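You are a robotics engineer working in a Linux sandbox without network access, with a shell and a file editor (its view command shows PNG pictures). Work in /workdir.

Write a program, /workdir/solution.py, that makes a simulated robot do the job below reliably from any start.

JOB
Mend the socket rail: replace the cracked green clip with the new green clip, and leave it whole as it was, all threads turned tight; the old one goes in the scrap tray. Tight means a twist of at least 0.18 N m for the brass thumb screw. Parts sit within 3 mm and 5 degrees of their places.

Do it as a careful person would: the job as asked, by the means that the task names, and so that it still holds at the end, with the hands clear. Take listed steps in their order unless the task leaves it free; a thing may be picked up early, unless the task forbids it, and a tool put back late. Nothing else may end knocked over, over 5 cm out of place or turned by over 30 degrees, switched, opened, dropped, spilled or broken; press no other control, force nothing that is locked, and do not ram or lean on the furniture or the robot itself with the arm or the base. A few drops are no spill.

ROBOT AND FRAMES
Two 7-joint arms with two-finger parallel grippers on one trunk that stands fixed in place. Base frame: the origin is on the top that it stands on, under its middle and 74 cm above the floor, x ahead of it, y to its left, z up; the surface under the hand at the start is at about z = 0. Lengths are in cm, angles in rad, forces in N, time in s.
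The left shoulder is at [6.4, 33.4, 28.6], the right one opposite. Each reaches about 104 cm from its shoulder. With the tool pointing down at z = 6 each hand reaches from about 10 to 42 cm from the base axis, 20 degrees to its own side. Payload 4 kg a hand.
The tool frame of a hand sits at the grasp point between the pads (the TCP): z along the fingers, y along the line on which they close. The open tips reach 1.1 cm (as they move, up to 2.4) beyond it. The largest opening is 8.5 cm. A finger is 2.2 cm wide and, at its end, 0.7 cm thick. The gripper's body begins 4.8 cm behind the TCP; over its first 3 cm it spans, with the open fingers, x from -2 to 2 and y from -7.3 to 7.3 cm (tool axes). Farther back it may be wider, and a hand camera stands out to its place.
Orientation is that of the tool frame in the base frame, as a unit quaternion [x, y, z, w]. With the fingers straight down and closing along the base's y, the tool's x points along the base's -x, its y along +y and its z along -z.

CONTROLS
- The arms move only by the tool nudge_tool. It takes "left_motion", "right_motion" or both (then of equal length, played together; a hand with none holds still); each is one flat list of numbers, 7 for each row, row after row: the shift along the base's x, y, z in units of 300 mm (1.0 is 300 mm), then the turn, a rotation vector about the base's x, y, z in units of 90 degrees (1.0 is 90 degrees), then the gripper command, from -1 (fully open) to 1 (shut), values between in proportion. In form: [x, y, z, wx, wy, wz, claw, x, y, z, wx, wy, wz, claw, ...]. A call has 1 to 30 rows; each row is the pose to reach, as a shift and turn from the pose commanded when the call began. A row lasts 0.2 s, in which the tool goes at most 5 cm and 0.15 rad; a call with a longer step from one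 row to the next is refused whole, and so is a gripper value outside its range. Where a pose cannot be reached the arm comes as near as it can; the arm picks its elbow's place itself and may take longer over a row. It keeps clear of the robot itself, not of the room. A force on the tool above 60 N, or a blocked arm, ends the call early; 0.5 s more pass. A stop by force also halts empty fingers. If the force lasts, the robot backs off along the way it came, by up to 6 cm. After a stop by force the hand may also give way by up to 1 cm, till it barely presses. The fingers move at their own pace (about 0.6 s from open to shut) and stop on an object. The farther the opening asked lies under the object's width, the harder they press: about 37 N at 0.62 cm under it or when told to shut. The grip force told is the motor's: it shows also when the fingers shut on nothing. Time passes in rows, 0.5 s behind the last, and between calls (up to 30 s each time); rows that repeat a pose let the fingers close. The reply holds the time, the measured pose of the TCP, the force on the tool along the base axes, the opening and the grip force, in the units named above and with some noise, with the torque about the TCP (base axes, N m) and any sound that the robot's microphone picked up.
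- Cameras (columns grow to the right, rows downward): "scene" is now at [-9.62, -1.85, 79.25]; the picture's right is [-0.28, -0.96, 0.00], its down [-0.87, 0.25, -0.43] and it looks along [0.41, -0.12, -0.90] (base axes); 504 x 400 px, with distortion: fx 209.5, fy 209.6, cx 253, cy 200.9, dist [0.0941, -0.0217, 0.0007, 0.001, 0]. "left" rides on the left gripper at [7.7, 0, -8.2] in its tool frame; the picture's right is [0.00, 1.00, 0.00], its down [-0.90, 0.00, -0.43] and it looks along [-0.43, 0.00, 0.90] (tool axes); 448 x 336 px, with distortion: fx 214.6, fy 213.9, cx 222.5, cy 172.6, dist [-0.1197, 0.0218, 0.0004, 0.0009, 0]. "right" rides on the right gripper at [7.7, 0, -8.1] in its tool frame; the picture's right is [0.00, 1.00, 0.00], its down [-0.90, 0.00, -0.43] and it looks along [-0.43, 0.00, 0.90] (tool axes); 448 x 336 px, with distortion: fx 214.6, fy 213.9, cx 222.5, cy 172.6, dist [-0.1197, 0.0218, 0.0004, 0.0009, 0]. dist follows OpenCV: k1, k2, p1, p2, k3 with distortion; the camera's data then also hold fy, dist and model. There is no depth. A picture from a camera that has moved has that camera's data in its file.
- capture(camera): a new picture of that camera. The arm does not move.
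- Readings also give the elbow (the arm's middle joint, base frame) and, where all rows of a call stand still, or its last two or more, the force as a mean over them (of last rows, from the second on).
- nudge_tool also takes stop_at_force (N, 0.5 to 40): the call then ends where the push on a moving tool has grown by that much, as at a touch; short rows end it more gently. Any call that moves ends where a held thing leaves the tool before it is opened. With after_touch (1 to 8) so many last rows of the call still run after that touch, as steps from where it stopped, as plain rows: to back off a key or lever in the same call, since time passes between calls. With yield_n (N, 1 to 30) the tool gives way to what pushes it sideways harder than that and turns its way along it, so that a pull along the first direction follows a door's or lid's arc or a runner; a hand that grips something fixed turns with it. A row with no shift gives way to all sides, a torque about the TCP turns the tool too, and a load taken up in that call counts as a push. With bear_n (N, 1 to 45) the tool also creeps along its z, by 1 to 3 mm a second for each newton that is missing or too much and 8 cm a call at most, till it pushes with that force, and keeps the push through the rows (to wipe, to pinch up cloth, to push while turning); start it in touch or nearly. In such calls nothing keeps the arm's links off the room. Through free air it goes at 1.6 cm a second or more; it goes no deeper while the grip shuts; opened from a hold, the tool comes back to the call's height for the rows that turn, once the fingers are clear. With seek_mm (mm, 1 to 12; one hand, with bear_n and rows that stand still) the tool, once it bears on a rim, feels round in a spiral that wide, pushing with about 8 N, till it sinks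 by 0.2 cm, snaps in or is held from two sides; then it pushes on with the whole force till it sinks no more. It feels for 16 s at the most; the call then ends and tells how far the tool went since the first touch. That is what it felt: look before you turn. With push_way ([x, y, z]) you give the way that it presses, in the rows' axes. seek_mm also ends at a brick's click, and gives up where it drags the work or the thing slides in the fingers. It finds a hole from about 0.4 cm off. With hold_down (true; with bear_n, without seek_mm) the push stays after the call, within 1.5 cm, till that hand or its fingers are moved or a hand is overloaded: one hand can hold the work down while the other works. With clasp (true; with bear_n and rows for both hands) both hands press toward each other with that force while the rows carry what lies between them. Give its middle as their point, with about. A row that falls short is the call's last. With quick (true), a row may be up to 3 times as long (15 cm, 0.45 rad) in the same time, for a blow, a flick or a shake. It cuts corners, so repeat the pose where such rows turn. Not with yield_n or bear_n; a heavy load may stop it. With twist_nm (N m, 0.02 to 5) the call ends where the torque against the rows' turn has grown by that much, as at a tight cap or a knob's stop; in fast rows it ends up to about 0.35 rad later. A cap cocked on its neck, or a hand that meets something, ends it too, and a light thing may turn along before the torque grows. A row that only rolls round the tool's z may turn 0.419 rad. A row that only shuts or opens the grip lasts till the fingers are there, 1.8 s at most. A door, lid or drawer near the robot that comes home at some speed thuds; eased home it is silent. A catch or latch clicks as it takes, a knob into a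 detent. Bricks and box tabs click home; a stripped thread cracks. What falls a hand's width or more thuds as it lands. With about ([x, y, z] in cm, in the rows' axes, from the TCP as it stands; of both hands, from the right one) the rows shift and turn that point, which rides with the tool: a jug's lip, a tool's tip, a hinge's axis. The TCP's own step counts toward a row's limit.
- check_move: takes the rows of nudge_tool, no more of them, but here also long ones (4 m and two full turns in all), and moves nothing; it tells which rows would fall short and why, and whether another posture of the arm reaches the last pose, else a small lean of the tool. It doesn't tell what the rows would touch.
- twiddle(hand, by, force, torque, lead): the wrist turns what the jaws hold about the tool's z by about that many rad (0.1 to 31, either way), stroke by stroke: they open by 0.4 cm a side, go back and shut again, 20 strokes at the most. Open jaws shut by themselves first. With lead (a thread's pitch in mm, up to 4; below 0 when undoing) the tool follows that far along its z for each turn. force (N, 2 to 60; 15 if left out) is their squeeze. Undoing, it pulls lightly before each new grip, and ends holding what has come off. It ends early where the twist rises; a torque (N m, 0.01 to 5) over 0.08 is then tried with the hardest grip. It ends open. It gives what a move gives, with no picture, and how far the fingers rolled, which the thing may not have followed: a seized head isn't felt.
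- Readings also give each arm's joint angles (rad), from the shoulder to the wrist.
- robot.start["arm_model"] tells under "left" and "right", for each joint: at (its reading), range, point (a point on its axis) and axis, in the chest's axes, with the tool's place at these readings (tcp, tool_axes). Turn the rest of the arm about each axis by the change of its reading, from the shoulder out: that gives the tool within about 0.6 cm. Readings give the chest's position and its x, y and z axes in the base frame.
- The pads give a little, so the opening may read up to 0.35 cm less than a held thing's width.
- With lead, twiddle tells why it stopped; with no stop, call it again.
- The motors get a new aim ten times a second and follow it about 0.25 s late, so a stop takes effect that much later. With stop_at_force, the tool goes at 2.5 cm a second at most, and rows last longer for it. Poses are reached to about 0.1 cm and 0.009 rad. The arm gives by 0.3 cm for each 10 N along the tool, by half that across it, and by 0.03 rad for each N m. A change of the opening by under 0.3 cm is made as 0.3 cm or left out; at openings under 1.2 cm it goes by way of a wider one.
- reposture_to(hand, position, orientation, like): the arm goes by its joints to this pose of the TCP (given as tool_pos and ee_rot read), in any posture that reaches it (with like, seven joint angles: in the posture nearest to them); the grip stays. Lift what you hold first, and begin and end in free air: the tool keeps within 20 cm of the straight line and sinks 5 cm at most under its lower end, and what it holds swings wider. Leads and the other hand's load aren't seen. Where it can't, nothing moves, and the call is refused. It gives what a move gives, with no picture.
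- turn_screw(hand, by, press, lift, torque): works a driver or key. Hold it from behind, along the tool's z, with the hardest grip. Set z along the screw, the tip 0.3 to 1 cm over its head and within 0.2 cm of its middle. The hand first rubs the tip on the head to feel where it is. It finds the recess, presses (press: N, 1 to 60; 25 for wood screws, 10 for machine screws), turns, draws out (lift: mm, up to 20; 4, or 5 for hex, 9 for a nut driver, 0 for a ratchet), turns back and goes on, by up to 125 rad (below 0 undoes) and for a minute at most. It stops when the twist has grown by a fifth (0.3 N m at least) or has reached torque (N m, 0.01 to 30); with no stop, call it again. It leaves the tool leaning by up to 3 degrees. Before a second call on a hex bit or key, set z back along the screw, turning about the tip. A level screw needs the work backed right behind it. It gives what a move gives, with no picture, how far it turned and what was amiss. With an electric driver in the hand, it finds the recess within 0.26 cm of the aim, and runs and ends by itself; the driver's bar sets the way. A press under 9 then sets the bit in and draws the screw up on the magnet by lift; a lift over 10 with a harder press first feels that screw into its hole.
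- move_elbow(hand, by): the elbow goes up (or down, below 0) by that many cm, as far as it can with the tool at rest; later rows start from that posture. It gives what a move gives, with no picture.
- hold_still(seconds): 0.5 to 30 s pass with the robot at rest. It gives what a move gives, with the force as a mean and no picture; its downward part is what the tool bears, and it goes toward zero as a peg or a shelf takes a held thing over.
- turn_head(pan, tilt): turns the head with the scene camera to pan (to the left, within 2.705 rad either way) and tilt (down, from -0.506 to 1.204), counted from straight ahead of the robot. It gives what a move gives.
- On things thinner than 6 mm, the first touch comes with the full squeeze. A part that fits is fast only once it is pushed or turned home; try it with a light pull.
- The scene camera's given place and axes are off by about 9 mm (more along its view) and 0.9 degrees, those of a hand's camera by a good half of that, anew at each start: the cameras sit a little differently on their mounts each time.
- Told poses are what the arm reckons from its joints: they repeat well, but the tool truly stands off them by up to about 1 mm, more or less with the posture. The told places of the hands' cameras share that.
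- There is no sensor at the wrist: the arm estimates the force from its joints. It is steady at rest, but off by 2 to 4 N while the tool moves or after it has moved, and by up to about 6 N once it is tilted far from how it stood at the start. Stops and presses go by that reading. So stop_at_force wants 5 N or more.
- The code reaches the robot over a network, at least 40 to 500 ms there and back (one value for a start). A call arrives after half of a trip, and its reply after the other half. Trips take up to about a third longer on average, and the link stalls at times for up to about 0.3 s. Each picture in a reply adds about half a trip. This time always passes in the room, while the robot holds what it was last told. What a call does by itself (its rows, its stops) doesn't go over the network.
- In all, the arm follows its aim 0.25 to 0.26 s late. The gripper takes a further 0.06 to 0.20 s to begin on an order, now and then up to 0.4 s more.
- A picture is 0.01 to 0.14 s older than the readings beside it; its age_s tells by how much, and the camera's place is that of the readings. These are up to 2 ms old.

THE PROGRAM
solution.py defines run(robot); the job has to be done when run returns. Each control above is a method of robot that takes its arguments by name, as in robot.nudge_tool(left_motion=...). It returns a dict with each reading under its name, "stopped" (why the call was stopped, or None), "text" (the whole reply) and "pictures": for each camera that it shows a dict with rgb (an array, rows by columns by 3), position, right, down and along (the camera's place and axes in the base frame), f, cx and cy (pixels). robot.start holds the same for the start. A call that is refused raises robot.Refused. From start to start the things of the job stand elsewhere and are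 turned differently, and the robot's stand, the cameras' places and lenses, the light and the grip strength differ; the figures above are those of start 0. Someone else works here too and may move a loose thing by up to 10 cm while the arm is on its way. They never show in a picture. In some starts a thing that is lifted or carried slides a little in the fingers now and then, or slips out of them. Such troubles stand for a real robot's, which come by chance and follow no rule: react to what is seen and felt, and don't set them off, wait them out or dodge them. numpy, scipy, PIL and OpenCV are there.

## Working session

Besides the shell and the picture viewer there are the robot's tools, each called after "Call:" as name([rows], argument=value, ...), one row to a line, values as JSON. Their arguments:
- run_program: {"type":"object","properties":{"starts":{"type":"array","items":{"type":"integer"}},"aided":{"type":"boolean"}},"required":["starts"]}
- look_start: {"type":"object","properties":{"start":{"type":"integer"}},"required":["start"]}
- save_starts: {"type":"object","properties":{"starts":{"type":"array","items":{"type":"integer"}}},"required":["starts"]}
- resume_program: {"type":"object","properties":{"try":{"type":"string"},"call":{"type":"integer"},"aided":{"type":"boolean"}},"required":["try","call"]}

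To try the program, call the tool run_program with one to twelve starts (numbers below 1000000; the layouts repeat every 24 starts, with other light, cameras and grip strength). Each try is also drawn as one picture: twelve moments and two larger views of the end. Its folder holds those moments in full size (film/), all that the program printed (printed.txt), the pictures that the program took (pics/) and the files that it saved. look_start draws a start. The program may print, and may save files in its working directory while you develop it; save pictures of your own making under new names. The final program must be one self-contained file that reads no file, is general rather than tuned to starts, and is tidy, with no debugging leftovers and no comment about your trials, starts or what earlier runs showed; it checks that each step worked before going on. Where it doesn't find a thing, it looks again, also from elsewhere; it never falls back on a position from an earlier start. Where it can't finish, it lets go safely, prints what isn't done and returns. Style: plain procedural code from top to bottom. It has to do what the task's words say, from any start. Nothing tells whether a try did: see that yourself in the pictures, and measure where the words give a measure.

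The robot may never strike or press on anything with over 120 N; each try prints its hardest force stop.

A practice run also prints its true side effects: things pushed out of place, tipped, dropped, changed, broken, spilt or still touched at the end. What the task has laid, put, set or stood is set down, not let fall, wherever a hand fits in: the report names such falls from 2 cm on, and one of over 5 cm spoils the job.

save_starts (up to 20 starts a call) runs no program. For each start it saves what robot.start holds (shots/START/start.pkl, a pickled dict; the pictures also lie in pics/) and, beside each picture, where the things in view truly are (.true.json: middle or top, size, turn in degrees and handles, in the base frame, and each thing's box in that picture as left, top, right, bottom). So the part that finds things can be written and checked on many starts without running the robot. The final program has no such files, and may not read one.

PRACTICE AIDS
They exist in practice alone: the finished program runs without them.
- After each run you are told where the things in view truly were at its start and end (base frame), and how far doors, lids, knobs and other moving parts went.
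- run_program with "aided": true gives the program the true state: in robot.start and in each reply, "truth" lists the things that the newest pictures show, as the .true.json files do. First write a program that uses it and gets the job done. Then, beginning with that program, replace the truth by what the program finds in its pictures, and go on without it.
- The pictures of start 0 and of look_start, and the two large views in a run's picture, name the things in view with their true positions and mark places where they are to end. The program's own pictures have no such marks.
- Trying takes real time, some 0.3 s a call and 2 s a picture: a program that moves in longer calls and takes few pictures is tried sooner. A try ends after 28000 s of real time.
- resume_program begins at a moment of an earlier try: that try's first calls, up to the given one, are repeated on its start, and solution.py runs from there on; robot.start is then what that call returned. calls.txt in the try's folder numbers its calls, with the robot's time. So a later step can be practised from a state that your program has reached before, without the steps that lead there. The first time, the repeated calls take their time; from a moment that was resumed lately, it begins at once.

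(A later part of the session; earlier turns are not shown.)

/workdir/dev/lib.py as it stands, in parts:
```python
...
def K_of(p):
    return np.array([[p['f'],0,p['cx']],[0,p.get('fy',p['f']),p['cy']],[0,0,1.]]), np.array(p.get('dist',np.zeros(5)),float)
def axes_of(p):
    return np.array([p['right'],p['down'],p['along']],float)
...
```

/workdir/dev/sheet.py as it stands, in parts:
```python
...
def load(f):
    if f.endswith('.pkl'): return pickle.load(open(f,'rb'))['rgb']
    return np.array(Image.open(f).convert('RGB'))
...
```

Call:
run_program(starts=[9,16,3], aided=true)

```text
start 9: the program ran to its end; ended at 117 s after 30 calls; force stops 0; side effects: none; picture: runs/008_start9/film.png
truly, at the start (base frame, cm): socket rail board middle [43.7, 34.0, 1.9], turned -129.0 degrees; red clip middle [53.9, 46.5, 3.6], turned -129.0 degrees; red-banded socket middle [53.9, 46.5, 5.6], turned -129.0 degrees; white clip middle [51.5, 43.5, 3.6], turned -129.0 degrees; white-banded socket middle [51.5, 43.5, 5.6], turned -129.0 degrees; yellow clip middle [49.1, 40.6, 3.6], turned -129.0 degrees; yellow-banded socket middle [49.1, 40.6, 5.6], turned -129.0 degrees; green clip middle [35.7, 48.2, 1.4], turned -137.0 degrees; green-banded socket middle [46.7, 37.6, 5.6], turned -129.0 degrees; orange clip middle [44.3, 34.7, 3.6], turned -129.0 degrees; orange-banded socket middle [44.3, 34.7, 5.6], turned -129.0 degrees; blue clip middle [41.8, 31.7, 3.6], turned -129.0 degrees; blue-banded socket middle [41.8, 31.7, 5.6], turned -129.0 degrees; end stop middle [39.0, 28.3, 3.0], turned -129.0 degrees; brass thumb screw middle [38.3, 27.4, 3.8], turned -129.0 degrees; cracked green clip middle [46.7, 37.6, 3.6], turned -129.0 degrees
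truly, at the end (base frame, cm): socket rail board middle [43.7, 34.0, 1.9], turned -129.0 degrees; red clip middle [53.9, 46.5, 3.6], turned -129.0 degrees; red-banded socket middle [53.9, 46.5, 5.6], turned -129.0 degrees; white clip middle [51.5, 43.5, 3.6], turned -129.0 degrees; white-banded socket middle [51.5, 43.5, 5.6], turned -129.0 degrees; yellow clip middle [49.1, 40.6, 3.6], turned -129.0 degrees; yellow-banded socket middle [49.1, 40.6, 5.6], turned -129.0 degrees; green clip middle [35.7, 48.2, 1.4], turned -137.0 degrees; green-banded socket middle [46.7, 37.6, 5.6], turned -129.0 degrees; orange clip middle [44.2, 34.7, 3.6], turned -129.0 degrees; orange-banded socket middle [44.2, 34.7, 5.6], turned -129.0 degrees; blue clip middle [41.8, 31.7, 3.6], turned -129.0 degrees; blue-banded socket middle [41.8, 31.7, 5.6], turned -129.0 degrees; end stop middle [39.0, 28.3, 3.0], turned -129.0 degrees; brass thumb screw middle [38.3, 27.4, 3.8], turned -159.0 degrees; cracked green clip middle [46.7, 37.6, 3.6], turned -129.0 degrees
.0 z [0.0, 3.8] yaw -129.0 tilt 0
    brass thumb screw 8.53 0.0 z [1.6, 6.0] yaw -72.0 tilt 0
tw0.12 t 68.5 p [38.28, 27.46, 6.79] f [-0.8, 0.7, -0.2] tq [-0.19, -0.21, 0.07] w 3.95 gf 0.0 stop the twist at the wrist rose to the torque asked for ['fingers rolled: 0.716', 'strokes: 2', 'stopped: the twist at the wrist rose to the torque asked for']
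[0.302, 0.471, 0.183, 2.225, -0.195, 0.461, -0.435]
    socket rail board 0.0 -0.0 z [0.0, 3.8] yaw -129.0 tilt 0
    brass thumb screw 8.53 0.0 z [1.6, 6.0] yaw -134.0 tilt 0
tw0.18 t 80.7 p [38.31, 27.46, 6.79] f [-0.8, 1.5, -0.6] tq [-0.23, -0.28, 0.07] w 3.85 gf 0.0 stop the twist at the wrist rose to the torque asked for ['fingers rolled: 0.14', 'strokes: 2', 'stopped: the twist at the wrist rose to the torque asked for']
[0.264, 0.471, 0.133, 2.222, -0.145, 0.457, -0.311]
    socket rail board 0.0 -0.0 z [0.0, 3.8] yaw -129.0 tilt 0
    brass thumb screw 8.53 0.0 z [1.6, 6.0] yaw -148.0 tilt 0
tw0.25 t 92.1 p [38.33, 27.47, 6.78] f [-0.7, 0.4, 0.2] tq [-0.17, -0.09, 0.02] w 3.85 gf 0.0 stop the twist at the wrist rose to the torque asked for ['fingers rolled: 0.0', 'strokes: 2', 'stopped: the twist at the wrist rose to the torque asked for']
[0.262, 0.473, 0.129, 2.222, -0.136, 0.457, -0.302]
    socket rail board 0.0 -0.0 z [0.0, 3.8] yaw -129.0 tilt 0
    brass thumb screw 8.53 0.0 z [1.6, 6.0] yaw -149.0 tilt 0
tw0.35 t 104.1 p [38.37, 27.46, 6.79] f [-1.3, -0.7, 0.1] tq [-0.01, -0.18, -0.01] w 3.85 gf 0.1 stop the twist at the wrist rose to the torque asked for ['fingers rolled: 0.017', 'strokes: 2', 'stopped: the twist at the wrist rose to the torque asked for']
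[0.234, 0.471, 0.089, 2.218, -0.093, 0.456, -0.202]
    socket rail board 0.0 -0.0 z [0.0, 3.8] yaw -129.0 tilt 0
    brass thumb screw 8.53 0.0 z [1.6, 6.0] yaw -156.0 tilt 0
tw0.5 t 110.8 p [38.42, 27.36, 6.8] f [0.1, 0.2, -0.3] tq [-0.1, 0.04, 0.08] w 3.85 gf 0.1 stop None ['fingers rolled: 0.593', 'strokes: 1']
[0.103, 0.476, -0.082, 2.215, 0.084, 0.45, 0.222]
    socket rail board 0.0 -0.0 z [0.0, 3.8] yaw -129.0 tilt 0
    brass thumb screw 8.53 0.0 z [1.6, 6.0] yaw -159.0 tilt 0
tw0.8 t 116.9 p [38.38, 27.24, 6.78] f [0.2, 1.3, -0.5] tq [-0.16, 0.01, -0.04] w 3.87 gf 0.1 stop None ['fingers rolled: 0.593', 'strokes: 1']
[-0.023, 0.492, -0.253, 2.211, 0.258, 0.466, 0.642]
    socket rail board 0.0 -0.0 z [0.0, 3.8] yaw -129.0 tilt 0
    brass thumb screw 8.53 0.0 z [1.6, 6.0] yaw -159.0 tilt 0
Thu Dec 31 06:07:49 2026 220.65238857269287

start 16: the program ran to its end; ended at 123 s after 30 calls; force stops 0; side effects: none; picture: runs/008_start16/film.png
truly, at the start (base frame, cm): socket rail board middle [42.0, 34.3, 1.9], turned -133.0 degrees; red clip middle [52.9, 46.1, 3.6], turned -133.0 degrees; red-banded socket middle [52.9, 46.1, 5.6], turned -133.0 degrees; white clip middle [50.3, 43.3, 3.6], turned -133.0 degrees; white-banded socket middle [50.3, 43.3, 5.6], turned -133.0 degrees; yellow clip middle [47.7, 40.5, 3.6], turned -133.0 degrees; yellow-banded socket middle [47.7, 40.5, 5.6], turned -133.0 degrees; green clip middle [33.6, 51.3, 1.4], turned -142.0 degrees; green-banded socket middle [45.2, 37.8, 5.6], turned -133.0 degrees; orange clip middle [42.6, 35.0, 3.6], turned -133.0 degrees; orange-banded socket middle [42.6, 35.0, 5.6], turned -133.0 degrees; blue clip middle [40.0, 32.2, 3.6], turned -133.0 degrees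; blue-banded socket middle [40.0, 32.2, 5.6], turned -133.0 degrees; end stop middle [36.9, 28.9, 3.0], turned -133.0 degrees; brass thumb screw middle [36.2, 28.1, 3.8], turned -133.0 degrees; cracked green clip middle [45.2, 37.8, 3.6], turned -133.0 degrees
truly, at the end (base frame, cm): socket rail board middle [42.0, 34.3, 1.9], turned -133.0 degrees; red clip middle [52.9, 46.1, 3.6], turned -133.0 degrees; red-banded socket middle [52.9, 46.1, 5.6], turned -133.0 degrees; white clip middle [50.3, 43.3, 3.6], turned -133.0 degrees; white-banded socket middle [50.3, 43.3, 5.6], turned -133.0 degrees; yellow clip middle [47.7, 40.5, 3.6], turned -133.0 degrees; yellow-banded socket middle [47.7, 40.5, 5.6], turned -133.0 degrees; green clip middle [33.6, 51.3, 1.4], turned -142.0 degrees; green-banded socket middle [45.1, 37.7, 5.6], turned -133.0 degrees; orange clip middle [42.5, 35.0, 3.6], turned -133.0 degrees; orange-banded socket middle [42.6, 35.0, 5.6], turned -133.0 degrees; blue clip middle [40.0, 32.2, 3.6], turned -133.0 degrees; blue-banded socket middle [40.0, 32.2, 5.6], turned -133.0 degrees; end stop middle [36.9, 28.9, 3.0], turned -133.0 degrees; brass thumb screw middle [36.2, 28.1, 3.8], turned -162.0 degrees; cracked green clip middle [45.1, 37.7, 3.6], turned -133.0 degrees
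7 p [36.07, 28.14, 6.81] f [-1.6, 0.0, 0.4] tq [-0.13, -0.11, 0.01] w 3.91 gf 0.1 stop the twist at the wrist rose to the torque asked for ['fingers rolled: 0.733', 'strokes: 2', 'stopped: the twist at the wrist rose to the torque asked for']
[0.284, 0.44, 0.168, 2.3, -0.182, 0.408, -0.44]
    socket rail board 0.01 0.04 z [0.0, 3.8] yaw -133.0 tilt 0
    brass thumb screw 8.5 0.0 z [1.6, 6.0] yaw -138.0 tilt 0
tw0.18 t 80.5 p [36.08, 28.14, 6.8] f [-1.3, -1.0, -0.2] tq [-0.08, -0.08, 0.09] w 3.84 gf 0.1 stop the twist at the wrist rose to the torque asked for ['fingers rolled: 0.017', 'strokes: 2', 'stopped: the twist at the wrist rose to the torque asked for']
[0.267, 0.44, 0.145, 2.299, -0.159, 0.407, -0.389]
    socket rail board 0.01 0.04 z [0.0, 3.8] yaw -133.0 tilt 0
    brass thumb screw 8.5 0.0 z [1.6, 6.0] yaw -143.0 tilt 0
tw0.25 t 92.3 p [36.12, 28.15, 6.8] f [-1.5, -0.2, 0.3] tq [-0.34, -0.2, 0.01] w 3.84 gf 0.2 stop the twist at the wrist rose to the torque asked for ['fingers rolled: 0.017', 'strokes: 2', 'stopped: the twist at the wrist rose to the torque asked for']
[0.243, 0.44, 0.11, 2.297, -0.115, 0.407, -0.297]
    socket rail board 0.01 0.04 z [0.0, 3.8] yaw -133.0 tilt 0
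    brass thumb screw 8.5 0.0 z [1.6, 6.0] yaw -150.0 tilt 0
tw0.35 t 103.7 p [36.17, 28.16, 6.77] f [-0.5, -1.7, 0.5] tq [0.0, 0.15, -0.08] w 3.84 gf 0.1 stop the twist at the wrist rose to the torque asked for ['fingers rolled: 0.017', 'strokes: 2', 'stopped: the twist at the wrist rose to the torque asked for']
[0.229, 0.442, 0.093, 2.295, -0.094, 0.405, -0.253]
    socket rail board 0.01 0.04 z [0.0, 3.8] yaw -133.0 tilt 0
    brass thumb screw 8.5 0.0 z [1.6, 6.0] yaw -154.0 tilt 0
tw0.5 t 115.6 p [36.2, 28.16, 6.76] f [-2.8, -0.4, -0.4] tq [-0.09, -0.3, 0.06] w 3.84 gf 0.0 stop the twist at the wrist rose to the torque asked for ['fingers rolled: 0.035', 'strokes: 2', 'stopped: the twist at the wrist rose to the torque asked for']
[0.19, 0.442, 0.044, 2.293, -0.044, 0.401, -0.138]
    socket rail board 0.01 0.04 z [0.0, 3.8] yaw -133.0 tilt 0
    brass thumb screw 8.5 0.0 z [1.6, 6.0] yaw -160.0 tilt 0
tw0.8 t 122.3 p [36.14, 28.14, 6.75] f [-1.6, -1.1, 0.7] tq [-0.01, -0.15, -0.07] w 3.84 gf 0.0 stop None ['fingers rolled: 0.593', 'strokes: 1']
[0.054, 0.449, -0.127, 2.292, 0.136, 0.401, 0.278]
    socket rail board 0.01 0.04 z [0.0, 3.8] yaw -133.0 tilt 0
    brass thumb screw 8.5 0.0 z [1.6, 6.0] yaw -162.0 tilt 0
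Thu Dec 31 06:08:02 2026 233.41755056381226

start 3: the program ran to its end; ended at 123 s after 30 calls; force stops 0; side effects: none; picture: runs/008_start3/film.png
truly, at the start (base frame, cm): socket rail board middle [44.6, 30.9, 1.9], turned -117.0 degrees; red clip middle [51.9, 45.2, 3.6], turned -117.0 degrees; red-banded socket middle [51.9, 45.2, 5.6], turned -117.0 degrees; white clip middle [50.2, 41.8, 3.6], turned -117.0 degrees; white-banded socket middle [50.2, 41.8, 5.6], turned -117.0 degrees; yellow clip middle [48.5, 38.4, 3.6], turned -117.0 degrees; yellow-banded socket middle [48.5, 38.4, 5.6], turned -117.0 degrees; green clip middle [46.0, 56.2, 1.4], turned -147.0 degrees; green-banded socket middle [46.7, 35.0, 5.6], turned -117.0 degrees; orange clip middle [45.0, 31.7, 3.6], turned -117.0 degrees; orange-banded socket middle [45.0, 31.7, 5.6], turned -117.0 degrees; blue clip middle [43.3, 28.3, 3.6], turned -117.0 degrees; blue-banded socket middle [43.3, 28.3, 5.6], turned -117.0 degrees; end stop middle [41.3, 24.3, 3.0], turned -117.0 degrees; brass thumb screw middle [40.8, 23.3, 3.8], turned -117.0 degrees; cracked green clip middle [46.7, 35.0, 3.6], turned -117.0 degrees
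truly, at the end (base frame, cm): socket rail board middle [44.6, 30.9, 1.9], turned -117.0 degrees; red clip middle [51.9, 45.2, 3.6], turned -117.0 degrees; red-banded socket middle [51.9, 45.2, 5.6], turned -117.0 degrees; white clip middle [50.2, 41.8, 3.6], turned -117.0 degrees; white-banded socket middle [50.2, 41.8, 5.6], turned -117.0 degrees; yellow clip middle [48.5, 38.4, 3.6], turned -117.0 degrees; yellow-banded socket middle [48.5, 38.4, 5.6], turned -117.0 degrees; green clip middle [46.0, 56.2, 1.4], turned -147.0 degrees; green-banded socket middle [46.7, 35.0, 5.6], turned -117.0 degrees; orange clip middle [45.0, 31.7, 3.6], turned -117.0 degrees; orange-banded socket middle [45.0, 31.7, 5.6], turned -117.0 degrees; blue clip middle [43.3, 28.3, 3.6], turned -117.0 degrees; blue-banded socket middle [43.3, 28.3, 5.6], turned -117.0 degrees; end stop middle [41.2, 24.3, 3.0], turned -117.0 degrees; brass thumb screw middle [40.8, 23.3, 3.8], turned -147.0 degrees; cracked green clip middle [46.7, 35.0, 3.6], turned -117.0 degrees
 3.8] yaw -117.0 tilt 0
    brass thumb screw 8.49 0.03 z [1.6, 6.0] yaw -59.0 tilt 0
tw0.12 t 71.0 p [40.79, 23.37, 6.78] f [-0.6, -0.2, -1.0] tq [0.15, -0.08, -0.01] w 3.88 gf 0.0 stop the twist at the wrist rose to the torque asked for ['fingers rolled: 0.733', 'strokes: 2', 'stopped: the twist at the wrist rose to the torque asked for']
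[0.393, 0.515, 0.175, 2.124, -0.183, 0.513, -0.478]
    socket rail board -0.0 -0.03 z [0.0, 3.8] yaw -117.0 tilt 0
    brass thumb screw 8.49 0.03 z [1.6, 6.0] yaw -120.0 tilt 0
tw0.18 t 83.7 p [40.81, 23.36, 6.78] f [-0.9, -1.6, -0.5] tq [0.42, -0.19, 0.0] w 3.95 gf 0.0 stop the twist at the wrist rose to the torque asked for ['fingers rolled: 0.14', 'strokes: 2', 'stopped: the twist at the wrist rose to the torque asked for']
[0.337, 0.515, 0.096, 2.121, -0.101, 0.51, -0.281]
    socket rail board -0.0 -0.03 z [0.0, 3.8] yaw -117.0 tilt 0
    brass thumb screw 8.49 0.03 z [1.6, 6.0] yaw -129.0 tilt 0
tw0.25 t 95.9 p [40.8, 23.35, 6.78] f [0.9, 0.3, -0.1] tq [-0.03, 0.01, 0.09] w 3.85 gf 0.1 stop the twist at the wrist rose to the torque asked for ['fingers rolled: 0.017', 'strokes: 2', 'stopped: the twist at the wrist rose to the torque asked for']
[0.319, 0.515, 0.07, 2.119, -0.07, 0.508, -0.209]
    socket rail board -0.0 -0.03 z [0.0, 3.8] yaw -117.0 tilt 0
    brass thumb screw 8.49 0.03 z [1.6, 6.0] yaw -134.0 tilt 0
tw0.35 t 108.1 p [40.84, 23.35, 6.75] f [1.2, -1.1, 0.0] tq [0.18, 0.11, 0.03] w 3.85 gf 0.0 stop the twist at the wrist rose to the torque asked for ['fingers rolled: 0.017', 'strokes: 2', 'stopped: the twist at the wrist rose to the torque asked for']
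[0.311, 0.515, 0.059, 2.119, -0.059, 0.508, -0.185]
    socket rail board -0.0 -0.03 z [0.0, 3.8] yaw -117.0 tilt 0
    brass thumb screw 8.49 0.03 z [1.6, 6.0] yaw -136.0 tilt 0
tw0.5 t 115.1 p [40.84, 23.31, 6.76] f [-0.3, -0.5, 1.0] tq [0.05, -0.01, 0.07] w 3.88 gf 0.0 stop None ['fingers rolled: 0.593', 'strokes: 1']
[0.19, 0.522, -0.108, 2.112, 0.113, 0.511, 0.236]
    socket rail board -0.0 -0.03 z [0.0, 3.8] yaw -117.0 tilt 0
    brass thumb screw 8.49 0.03 z [1.6, 6.0] yaw -146.0 tilt 0
tw0.8 t 122.1 p [40.79, 23.27, 6.76] f [0.3, -0.7, -0.2] tq [0.11, 0.0, 0.05] w 3.85 gf 0.1 stop None ['fingers rolled: 0.593', 'strokes: 1']
[0.063, 0.539, -0.279, 2.11, 0.288, 0.525, 0.67]
    socket rail board -0.0 -0.03 z [0.0, 3.8] yaw -117.0 tilt 0
    brass thumb screw 8.49 0.03 z [1.6, 6.0] yaw -147.0 tilt 0
Thu Dec 31 06:07:54 2026 225.80613207817078
```

```bash
cd /workdir; for d in $(ls -d runs/*/ | tail -3); do head -1 $d/printed.txt; tail -1 $d/printed.txt;done; head -22 $(ls -d runs/*/ | tail -3|head -1)printed.txt
```

```text
Thu Dec 31 06:04:09 2026
Thu Dec 31 06:08:02 2026 233.41755056381226
Thu Dec 31 06:04:08 2026
Thu Dec 31 06:07:54 2026 225.80613207817078
Thu Dec 31 06:04:08 2026
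Thu Dec 31 06:07:49 2026 220.65238857269287
Thu Dec 31 06:04:09 2026
[41.97696078 34.32874227  0.        ] -2.3190982581673287
go 3.3 [1.152, 0.164, 1.141, 2.077, -0.173, 1.005, -3.063] [ 0.16  0.11  0.    2.05 -0.    0.98  2.98] []
repo [ 0.16  0.14  0.    2.09  0.    0.91 -0.  ] [0.182, 0.136, 0.028, 2.094, -0.005, 0.909, 0.014] dt 9.7 [0.01 0.03 0.  ]
{'stopped': None, 't': 13.0, 'left_tool_pos': [36.2, 28.13, 20.0], 'left_ee_rot': [0.997, -0.081, 0.0, 0.0], 'left_ft_force': [-1.5, -0.9, 0.0], 'left_wrist_torque': [-0.03, -0.13, 0.01], 'left_gripper_width': 8.53, 'left_grip_force': 0.2, 'left_joint angles': [0.182, 0.136, 0.028, 2.094, -0.005, 0.909, 0.014], 'left_elbow': [11.79, 32.5, 70.29], 'right_tool_pos': [37.62, 0.81, 39.7], 'right_ee_rot': [0.0, 1.0, 0.0, 0.001], 'right_ft_force': [-0.2, -0.3, -1.3], 'right_wrist_torque': [0.05, -0.2, -0.2], 'right_gripper_width': 8.53, 'right_grip_force': 0.0, 'right_joint angles': [0.831, 0.363, 0.024, 1.121, -0.009, 1.658, 2.334], 'right_elbow': [16.5, -22.3, 67.91], 'chest position': [0.01, 0.01, 28.59], 'chest axes': [[1.0, 0.0, 0.0], [0.0, 1.0, 0.0], [0.0, 0.0, 1.0]], 'head pan, tilt': [0.909, 1.007], 'pictures': {}}
slow roll 15.8 [0.325, 0.133, 0.187, 2.103, -0.031, 0.906, -1.461] [ 0.16  0.14  0.    2.09  0.    0.91 -1.5 ] []
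slow roll back 20.9 [0.012, 0.143, -0.162, 2.094, 0.028, 0.902, 1.473] [0.16 0.14 0.   2.09 0.   0.91 1.5 ] []
elbow 21.9 [0.012, 0.141, -0.162, 2.093, 0.028, 0.906, 1.47] [0.16 0.14 0.   2.09 0.   0.91 1.5 ] ['left hand out of reach, approached as far as the arm can: row 1']
repo [ 0.16  0.14  0.    2.09  0.    0.91 -0.  ] [0.161, 0.141, 0.003, 2.093, 0.0, 0.911, 0.002] dt 5.1 [ 0.07  0.01 -0.03]
tang 28.8 [-0.269, 0.264, 0.192, 1.93, -0.061, 0.956, 0.649] [-0.42  0.26  0.    1.93  0.    0.95  0.58] []
rad 31.1 [-0.157, 0.536, 0.155, 1.492, -0.087, 1.122, 0.489] [-0.25  0.54  0.    1.49  0.    1.12  0.41] []
back 33.7 [0.204, 0.14, 0.054, 2.091, -0.009, 0.913, 0.012] [ 0.16  0.14  0.    2.09  0.    0.91 -0.  ] []
tang slow 38.1 [-0.017, 0.171, 0.162, 2.053, -0.033, 0.922, 0.358] [-0.16  0.17  0.    2.05  0.    0.92  0.32] []
tang slow back 41.8 [0.201, 0.138, 0.045, 2.094, -0.005, 0.911, 0.009] [ 0.16  0.14  0.    2.09  0.    0.91 -0.  ] []
hold 44.6 [0.199, 0.138, 0.045, 2.094, -0.007, 0.911, 0.01] [ 0.16  0.14  0.    2.09  0.    0.91 -0.  ] []
{'stopped': None, 'text': 'left hand would fall short: row 1 (row 1: joint 4 at its end (1 is at the shoulder); short by 8.4 cm and 0.0 rad; no clear posture reaches the last pose from here; it does with the tool turned by [-0.314, 0.419, 0.0] rad about the base axes)', 'left hand would fall short': 'row 1 (row 1: joint 4 at its end (1 is at the shoulder); short by 8.4 cm and 0.0 rad; no clear posture reaches the last pose from here; it does with the tool turned by [-0.314, 0.419, 0.0] rad about the base axes)', 'truth': [{'name': 'socket rail board', 'centre': [42.0, 34.3, 1.9], 'size': [39.0, 8.4, 3.8], 'yaw': -133.0, 'tilt': 0, 'foot_top_z': [0.0, 3.8]}, {'name': 'red clip', 'centre': [52.9, 46.1, 3.6], 'size': [3.8, 3.4, 2.8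], 'yaw': -133.0, 'tilt': 0, 'foot_top_z': [2.2, 5.0]}, {'name': 'red-banded socket', 'centre': [52.9, 46.1, 5.6], 'size': [1.8, 1.8, 3.6], 'yaw': -133.0, 'tilt': 0, 'foot_top_z': [3.8, 7.4]}, {'name': 'white clip', 'centre': [50.3, 43.3, 3.6], 'size': [3.8, 3.4, 2.8], 'yaw': -133.0, 'tilt': 0, 'foot_top_z': [2.2, 5.0]}, {'name': 'white-banded socket', 'centre': [50.3, 43.3, 5.6], 'size': [1.9, 1.9, 3.6], 'yaw': -133.0, 'tilt': 0, 'foot_top_z': [3.8, 7.4]}, {'name': 'yellow clip', 'centre': [47.7, 40.5, 3.6], 'size': [3.8, 3.4, 2.8], 'yaw': -133.0, 'tilt': 0, 'foot_top_z': [2.2, 5.0]}, {'name': 'yellow-banded socket', 'centre': [47.7, 40.5, 5.6], 'size': [2.0, 2.0, 3.6], 'yaw': -133.0, 'tilt': 0, 'foot_top_z': [3.8, 7.4]}, {'name': 'green clip', 'centre': [33.6, 51.3, 1.4], 'size': [3.8, 3.4, 2.8], 'yaw': -142.0, 'tilt': 0, 'foot_top_z': [0.0, 2.8]}, {'name': 'green-banded socket', 'centre': [45.2, 37.8, 5.6], 'size': [2.2, 2.2, 3.6], 'yaw': -133.0, 'tilt': 0, 'foot_top_z': [3.8, 7.4]}, {'name': 'orange clip', 'centre': [42.6, 35.0, 3.6], 'size': [3.8, 3.4, 2.8], 'yaw': -133.0, 'tilt': 0, 'foot_top_z': [2.2, 5.0]}, {'name': 'orange-banded socket', 'centre': [42.6, 35.0, 5.6], 'size': [2.5, 2.5, 3.6], 'yaw': -133.0, 'tilt': 0, 'foot_top_z': [3.8, 7.4]}, {'name': 'blue clip', 'centre': [40.0, 32.2, 3.6], 'size': [3.8, 3.4, 2.8], 'yaw': -133.0, 'tilt': 0, 'foot_top_z': [2.2, 5.0]}, {'name': 'blue-banded socket', 'centre': [40.0, 32.2, 5.6], 'size': [2.7, 2.7, 3.6], 'yaw': -133.0, 'tilt': 0, 'foot_top_z': [3.8, 7.4]}, {'name': 'end stop', 'centre': [36.9, 28.9, 3.0], 'size': [5.0, 3.4, 1.6], 'yaw': -133.0, 'tilt': 0, 'foot_top_z': [2.2, 3.8]}, {'name': 'brass thumb screw', 'centre': [36.2, 28.1, 3.8], 'size': [2.6, 2.6, 4.4], 'yaw': -133.0, 'tilt': 0, 'foot_top_z': [1.6, 6.0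]}, {'name': 'cracked green clip', 'centre': [45.2, 37.8, 3.6], 'size': [3.8, 3.4, 2.8], 'yaw': -133.0, 'tilt': 0, 'foot_top_z': [2.2, 5.0]}], 'pictures': {}}
repo [ 0.16  0.3   0.    2.23  0.    0.61 -0.  ] [0.152, 0.305, -0.007, 2.225, 0.005, 0.614, -0.005] dt 1.9 [-0.01 -0.03 -0.01]
down 48.3 [0.154, 0.447, -0.005, 2.283, 0.007, 0.417, -0.007] [ 0.16  0.44  0.    2.29  0.    0.41 -0.  ] []
tw t 54.8 p [36.16, 28.24, 6.8] f [-1.7, 0.0, 1.4] tq [-0.2, -0.27, -0.12] w 3.88 gf 0.1 stop None ['fingers rolled: -0.995', 'strokes: 1']
[0.372, 0.447, 0.279, 2.297, -0.281, 0.428, -0.7]
    socket rail board 0.01 0.04 z [0.0, 3.8] yaw -133.0 tilt 0
    brass thumb screw 8.5 0.0 z [1.6, 6.0] yaw -76.0 tilt 0
```

```bash
cd /workdir; cat > dev/ba.py <<'E'
import sys;sys.path.insert(0,'dev')
from lib import *
from scipy.ndimage import map_coordinates
from scipy.optimize import least_squares
from PIL import Image
def pose(xyz=(0,0,0),turn=(0,0,0)):
    T=np.eye(4);T[:3,:3]=Rot.from_rotvec(turn).as_matrix();T[:3,3]=xyz;return T
def ap(T,P):return np.asarray(P,float)@T[:3,:3].T+T[:3,3]
inv=np.linalg.inv
def camT(p):
    T=np.eye(4);T[:3,:3]=Rot.from_matrix(axes_of(p).T).as_matrix();T[:3,3]=p['position'];return T
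def toolT(p):return pose(p['tcp'],Rot.from_quat(p['q']).as_rotvec())
def proj(p,C,P):
    K,d=K_of(p);Q=ap(inv(C),np.atleast_2d(P));return cv2.projectPoints(Q.reshape(-1,1,3),np.zeros(3),np.zeros(3),K,d)[0].reshape(-1,2)
def unproj(p,C,px,z,F=np.eye(4),ax=2):
    K,d=K_of(p); n=cv2.undistortPointsIter(np.array(px,float).reshape(-1,1,2),K,d,None,None,(3,50,1e-9)).reshape(-1,2)
    C=inv(F)@C;r=np.c_[n,np.ones(len(n))]@C[:3,:3].T;o=C[:3,3];return o+r*((z-o[ax])/r[:,ax])[:,None]
def meas(p,C,P,t,r,gam=1.0):
    a=proj(p,C,P);b=proj(p,C,P+t*0.01);d=b-a;d/=np.linalg.norm(d,axis=1)[:,None];n=np.c_[-d[:,1],d[:,0]]
    s=np.arange(-r-2,r+2.01,0.25);g=a[:,None]+n[:,None]*s[None,:,None]
    im=(p['rgb']/255.)**gam*255
    v=np.stack([map_coordinates(im[...,k],[g[...,1],g[...,0]],order=3,mode='nearest') for k in range(3)],-1)
    G=np.linalg.norm(v[:,8:]-v[:,:-8],axis=2);s=s[4:-4];k=G[:,4:-4].argmax(1)+4;i=np.arange(len(k))
    off=s[k]+0.25*0.5*(G[i,k-1]-G[i,k+1])/np.minimum(G[i,k-1]-2*G[i,k]+G[i,k+1],-1e-6)
    ok=(a[:,0]>4)&(a[:,0]<443)&(a[:,1]>4)&(a[:,1]<331)&(G[i,k]>15)&(abs(off)<r)
    return a+n*off[:,None],n,ok
def seg(a,b,n):
    a=np.array(a,float);b=np.array(b,float);return a+(b-a)*np.linspace(.06,.94,n)[:,None],np.tile((b-a)/np.linalg.norm(b-a),(n,1))
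def board_edges(o):
    E=[]
    for sg in(-1,1):
        if o[1]*sg<4.2:E.append(seg([-19.5,4.2*sg,2.2],[19.5,4.2*sg,2.2],80))
    if o[0]<19.5:E.append(seg([19.5,-4.2,2.2],[19.5,4.2,2.2],30))
    th=np.linspace(0,2*np.pi,40,endpoint=False);nn=np.c_[np.cos(th),np.sin(th),0*th];m=nn@(o-[8.5,0,0])<-1
    E.append(((nn*1.3+[8.5,0,6.0])[m],np.c_[-nn[:,1],nn[:,0],0*th][m]))
    return np.vstack([e[0] for e in E]),np.vstack([e[1] for e in E])
def ba(ps,B0,gam=1.0,free_z=1.0):
    x=np.zeros(10)
    for r in (12,8,4,2,1.5):
        obs=[]
        for p in ps:
            C=camT(p)@pose(x[:3],x[3:6]);B=B0@pose(x[6:9],[0,0,x[9]]);P,t=board_edges(ap(inv(B),C[:3,3]))
            Q=ap(inv(C)@B,P);k=np.hypot(Q[:,0],Q[:,1])<1.4*Q[:,2];P=P[k];t=t[k]
            m,n,ok=meas(p,C,ap(B,P),t@B[:3,:3].T,r,gam);ok&=m[:,1]<195;obs.append((p,P[ok],m[ok],n[ok]))
        def res(x):
            B=B0@pose(x[6:9],[0,0,x[9]])
            return np.concatenate([((proj(p,camT(p)@pose(x[:3],x[3:6]),ap(B,P))-m)*n).sum(1) for p,P,m,n in obs]+[x[:3]/.5*.3,x[3:6]/.01*.3,x[8:9]/free_z])
        s=least_squares(res,x,loss='cauchy',f_scale=r/4,x_scale='jac');x=s.x
    print('x',x.round(4),'rms',np.std(s.fun).round(3),len(s.fun))
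    return pose(x[:3],x[3:6]),B0@pose(x[6:9],[0,0,x[9]])
def overlay(p,C,segs,box,sc):
    x0,y0,x1,y1=box;im=cv2.resize(np.ascontiguousarray(((p['rgb'][y0:y1,x0:x1]/255.)**.7*255).astype(np.uint8)),None,fx=sc,fy=sc,interpolation=cv2.INTER_CUBIC)
    for P in segs:
        for q in (proj(p,C,P)-[x0,y0]+.5)*sc-.5:
            if abs(q).max()<5000:cv2.circle(im,(int(round(q[0])),int(round(q[1]))),1,(0,255,255),-1)
    return im
if __name__=='__main__':
    ps=[pickle.load(open(f'runs/007_start9/{n}.pkl','rb')) for n in ['calh0','cal0','cal1','cal2','cal3','cal4']]
    for p in ps:print((inv(toolT(p))@camT(p))[:3].round(3).ravel())
    print([t['name'] for t in ps[0]['truth']])
    B0=pose([43.703,34.003,0],[0,0,-2.2571])
    for g in (2.2,1.0):M,B=ba(ps,B0,g)
    pickle.dump((M,B),open('dev/cal9.pkl','wb'))
    for s in range(0,24,4):
        d=pickle.load(open(f'shots/{s}/start.pkl','rb'));p=d['pictures']['left'];p['tcp']=d['left_tool_pos'];p['q']=d['left_ee_rot'];print((inv(toolT(p))@camT(p))[:3].round(3).ravel(),p['f'],p['cx'],p['dist'],d['pictures']['scene']['f'],d['pictures']['scene']['position'])
E
python3 dev/ba.py
```

```text
Traceback (most recent call last):
  File "/workdir/dev/ba.py", line 59, in <module>
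    for p in ps:print((inv(toolT(p))@camT(p))[:3].round(3).ravel())
                           ~~~~~^^^
  File "/workdir/dev/ba.py", line 12, in toolT
    def toolT(p):return pose(p['tcp'],Rot.from_quat(p['q']).as_rotvec())
                                      ~~~~~~~~~~~~~^^^^^^^^
  File "scipy/spatial/transform/_rotation.pyx", line 1012, in scipy.spatial.transform._rotation.Rotation.from_quat
  File "scipy/spatial/transform/_rotation.pyx", line 850, in scipy.spatial.transform._rotation.Rotation.__init__
ValueError: Expected `quat` to have shape (4,) or (N, 4), got ().
```

```bash
cd /workdir; python3 - <<'E'
s=open('dev/ba.py').read()
s=s.replace("    for p in ps:print((inv(toolT(p))@camT(p))[:3].round(3).ravel())\n","")
open('dev/ba.py','w').write(s)
E
python3 dev/ba.py
```

```text
['socket rail board', 'red clip', 'red-banded socket', 'white clip', 'white-banded socket', 'yellow clip', 'yellow-banded socket', 'green clip', 'green-banded socket', 'orange clip', 'orange-banded socket', 'blue clip', 'blue-banded socket', 'end stop', 'brass thumb screw', 'cracked green clip']
x [-0.1319  0.2656  0.4173 -0.0063 -0.0101  0.0016  0.0943  0.0202  0.2004
  0.0051] rms 0.268 399
x [-0.1204  0.2472  0.3773 -0.0077 -0.0107  0.0019  0.1055  0.0241  0.2027
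  0.0047] rms 0.267 402
[ 1.000e-03 -9.030e-01 -4.300e-01  7.734e+00  1.000e+00  1.000e-03
 -0.000e+00 -2.600e-02  1.000e-03 -4.300e-01  9.030e-01 -8.215e+00] 214.6 222.5 [-0.1197  0.0218  0.0004  0.0009  0.    ] 209.5 [-9.62 -1.85 79.25]
[-0.000e+00 -9.030e-01 -4.300e-01  7.653e+00  1.000e+00 -1.000e-03
  1.000e-03  6.200e-02 -1.000e-03 -4.300e-01  9.030e-01 -8.226e+00] 214.6 222.5 [-0.1197  0.0218  0.0004  0.0009  0.    ] 241.7 [-10.79  -4.94  79.71]
[-1.00e-03 -9.03e-01 -4.30e-01  7.72e+00  1.00e+00 -1.00e-03 -0.00e+00
  3.40e-02 -0.00e+00 -4.30e-01  9.03e-01 -8.22e+00] 214.6 222.5 [-0.1197  0.0218  0.0004  0.0009  0.    ] 186.8 [-9.89  1.85 79.05]
[ 0.    -0.902 -0.431  7.69   1.     0.     0.    -0.075 -0.    -0.431
  0.902 -8.24 ] 214.6 222.5 [-0.1197  0.0218  0.0004  0.0009  0.    ] 183.5 [-9.35 -4.22 80.42]
[ 2.000e-03 -9.030e-01 -4.300e-01  7.767e+00  1.000e+00  1.000e-03
  2.000e-03  1.300e-02 -1.000e-03 -4.300e-01  9.030e-01 -8.245e+00] 214.6 222.5 [-0.1197  0.0218  0.0004  0.0009  0.    ] 252.8 [-11.33   6.    80.13]
[-0.00e+00 -9.02e-01 -4.31e-01  7.61e+00  1.00e+00 -0.00e+00  0.00e+00
  5.00e-03 -0.00e+00 -4.31e-01  9.02e-01 -8.22e+00] 214.6 222.5 [-0.1197  0.0218  0.0004  0.0009  0.    ] 250.6 [-12.59  -5.94  79.42]
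```

```bash
cd /workdir; cat > dev/m1.py <<'E'
from ba import *
L=lambda n,r='007':pickle.load(open(f'runs/{r}_start9/{n}.pkl','rb'))
ps=[L(n) for n in ['calh0','cal0','cal1','cal2','cal3','cal4']]
B0=pose([43.703,34.003,0],[0,0,-2.2571])
M,B=ba(ps,B0,1.0,0.001)
pickle.dump((M,B),open('dev/cal9.pkl','wb'))
d=pickle.load(open(f'shots/9/start.pkl','rb'));p=d['pictures']['left'];p['tcp']=d['left_tool_pos'];p['q']=d['left_ee_rot'];mount=inv(toolT(p))@camT(p);print(mount.round(3))
for p,t in zip(ps[1:],[[38.28, 27.47, 10.41],[38.31, 27.41, 10.53],[38.34, 27.41, 10.52],[38.33, 27.37, 10.51],[38.33, 27.39, 10.53]]):
    print(ap(inv(camT(p)),t).round(3),inv(mount)[:3,3].round(3))
ims=[]
for n,w in (('cal4',8.53),('w4.6',4.63),('w2.2',2.24)):
    p=L(n);C=mount@M;tip=2.4-5.715+np.sqrt(5.715**2-(w/2-.62)**2)
    S=[]
    for s in(-1,1):
        y=s*w/2;Y=s*(w/2+.7)
        S+=[seg(*e,8)[0] for e in (([1.1,y,tip],[-1.1,y,tip]),([-1.1,y,tip],[-1.1,y,tip-3.75]),([1.1,y,tip],[1.1,y,tip-3.75]),([1.1,y,tip],[1.1,Y,tip]),([1.1,Y,tip],[1.1,Y,tip-3.75]))]
    ims.append(overlay(p,C,S,(95,185,365,285),6))
Image.fromarray(np.vstack(ims)).save('pics/a.png')
E
python3 dev/m1.py
```

```text
x [-0.1202  0.1586  0.5603 -0.0078 -0.0107  0.0019  0.1058  0.025   0.
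  0.0046] rms 0.268 402
[[ 0.000e+00 -9.020e-01 -4.320e-01  7.716e+00]
 [ 1.000e+00  1.000e-03 -1.000e-03 -6.000e-02]
 [ 1.000e-03 -4.320e-01  9.020e-01 -8.195e+00]
 [ 0.000e+00  0.000e+00  0.000e+00  1.000e+00]]
[ 0.04   3.296 10.731] [ 0.064  3.422 10.723]
[-0.012  3.372 10.685] [ 0.064  3.422 10.723]
[-0.074  3.444 10.709] [ 0.064  3.422 10.723]
[1.0000e-02 3.4580e+00 1.0712e+01] [ 0.064  3.422 10.723]
[ 0.022  3.443 10.704] [ 0.064  3.422 10.723]
```

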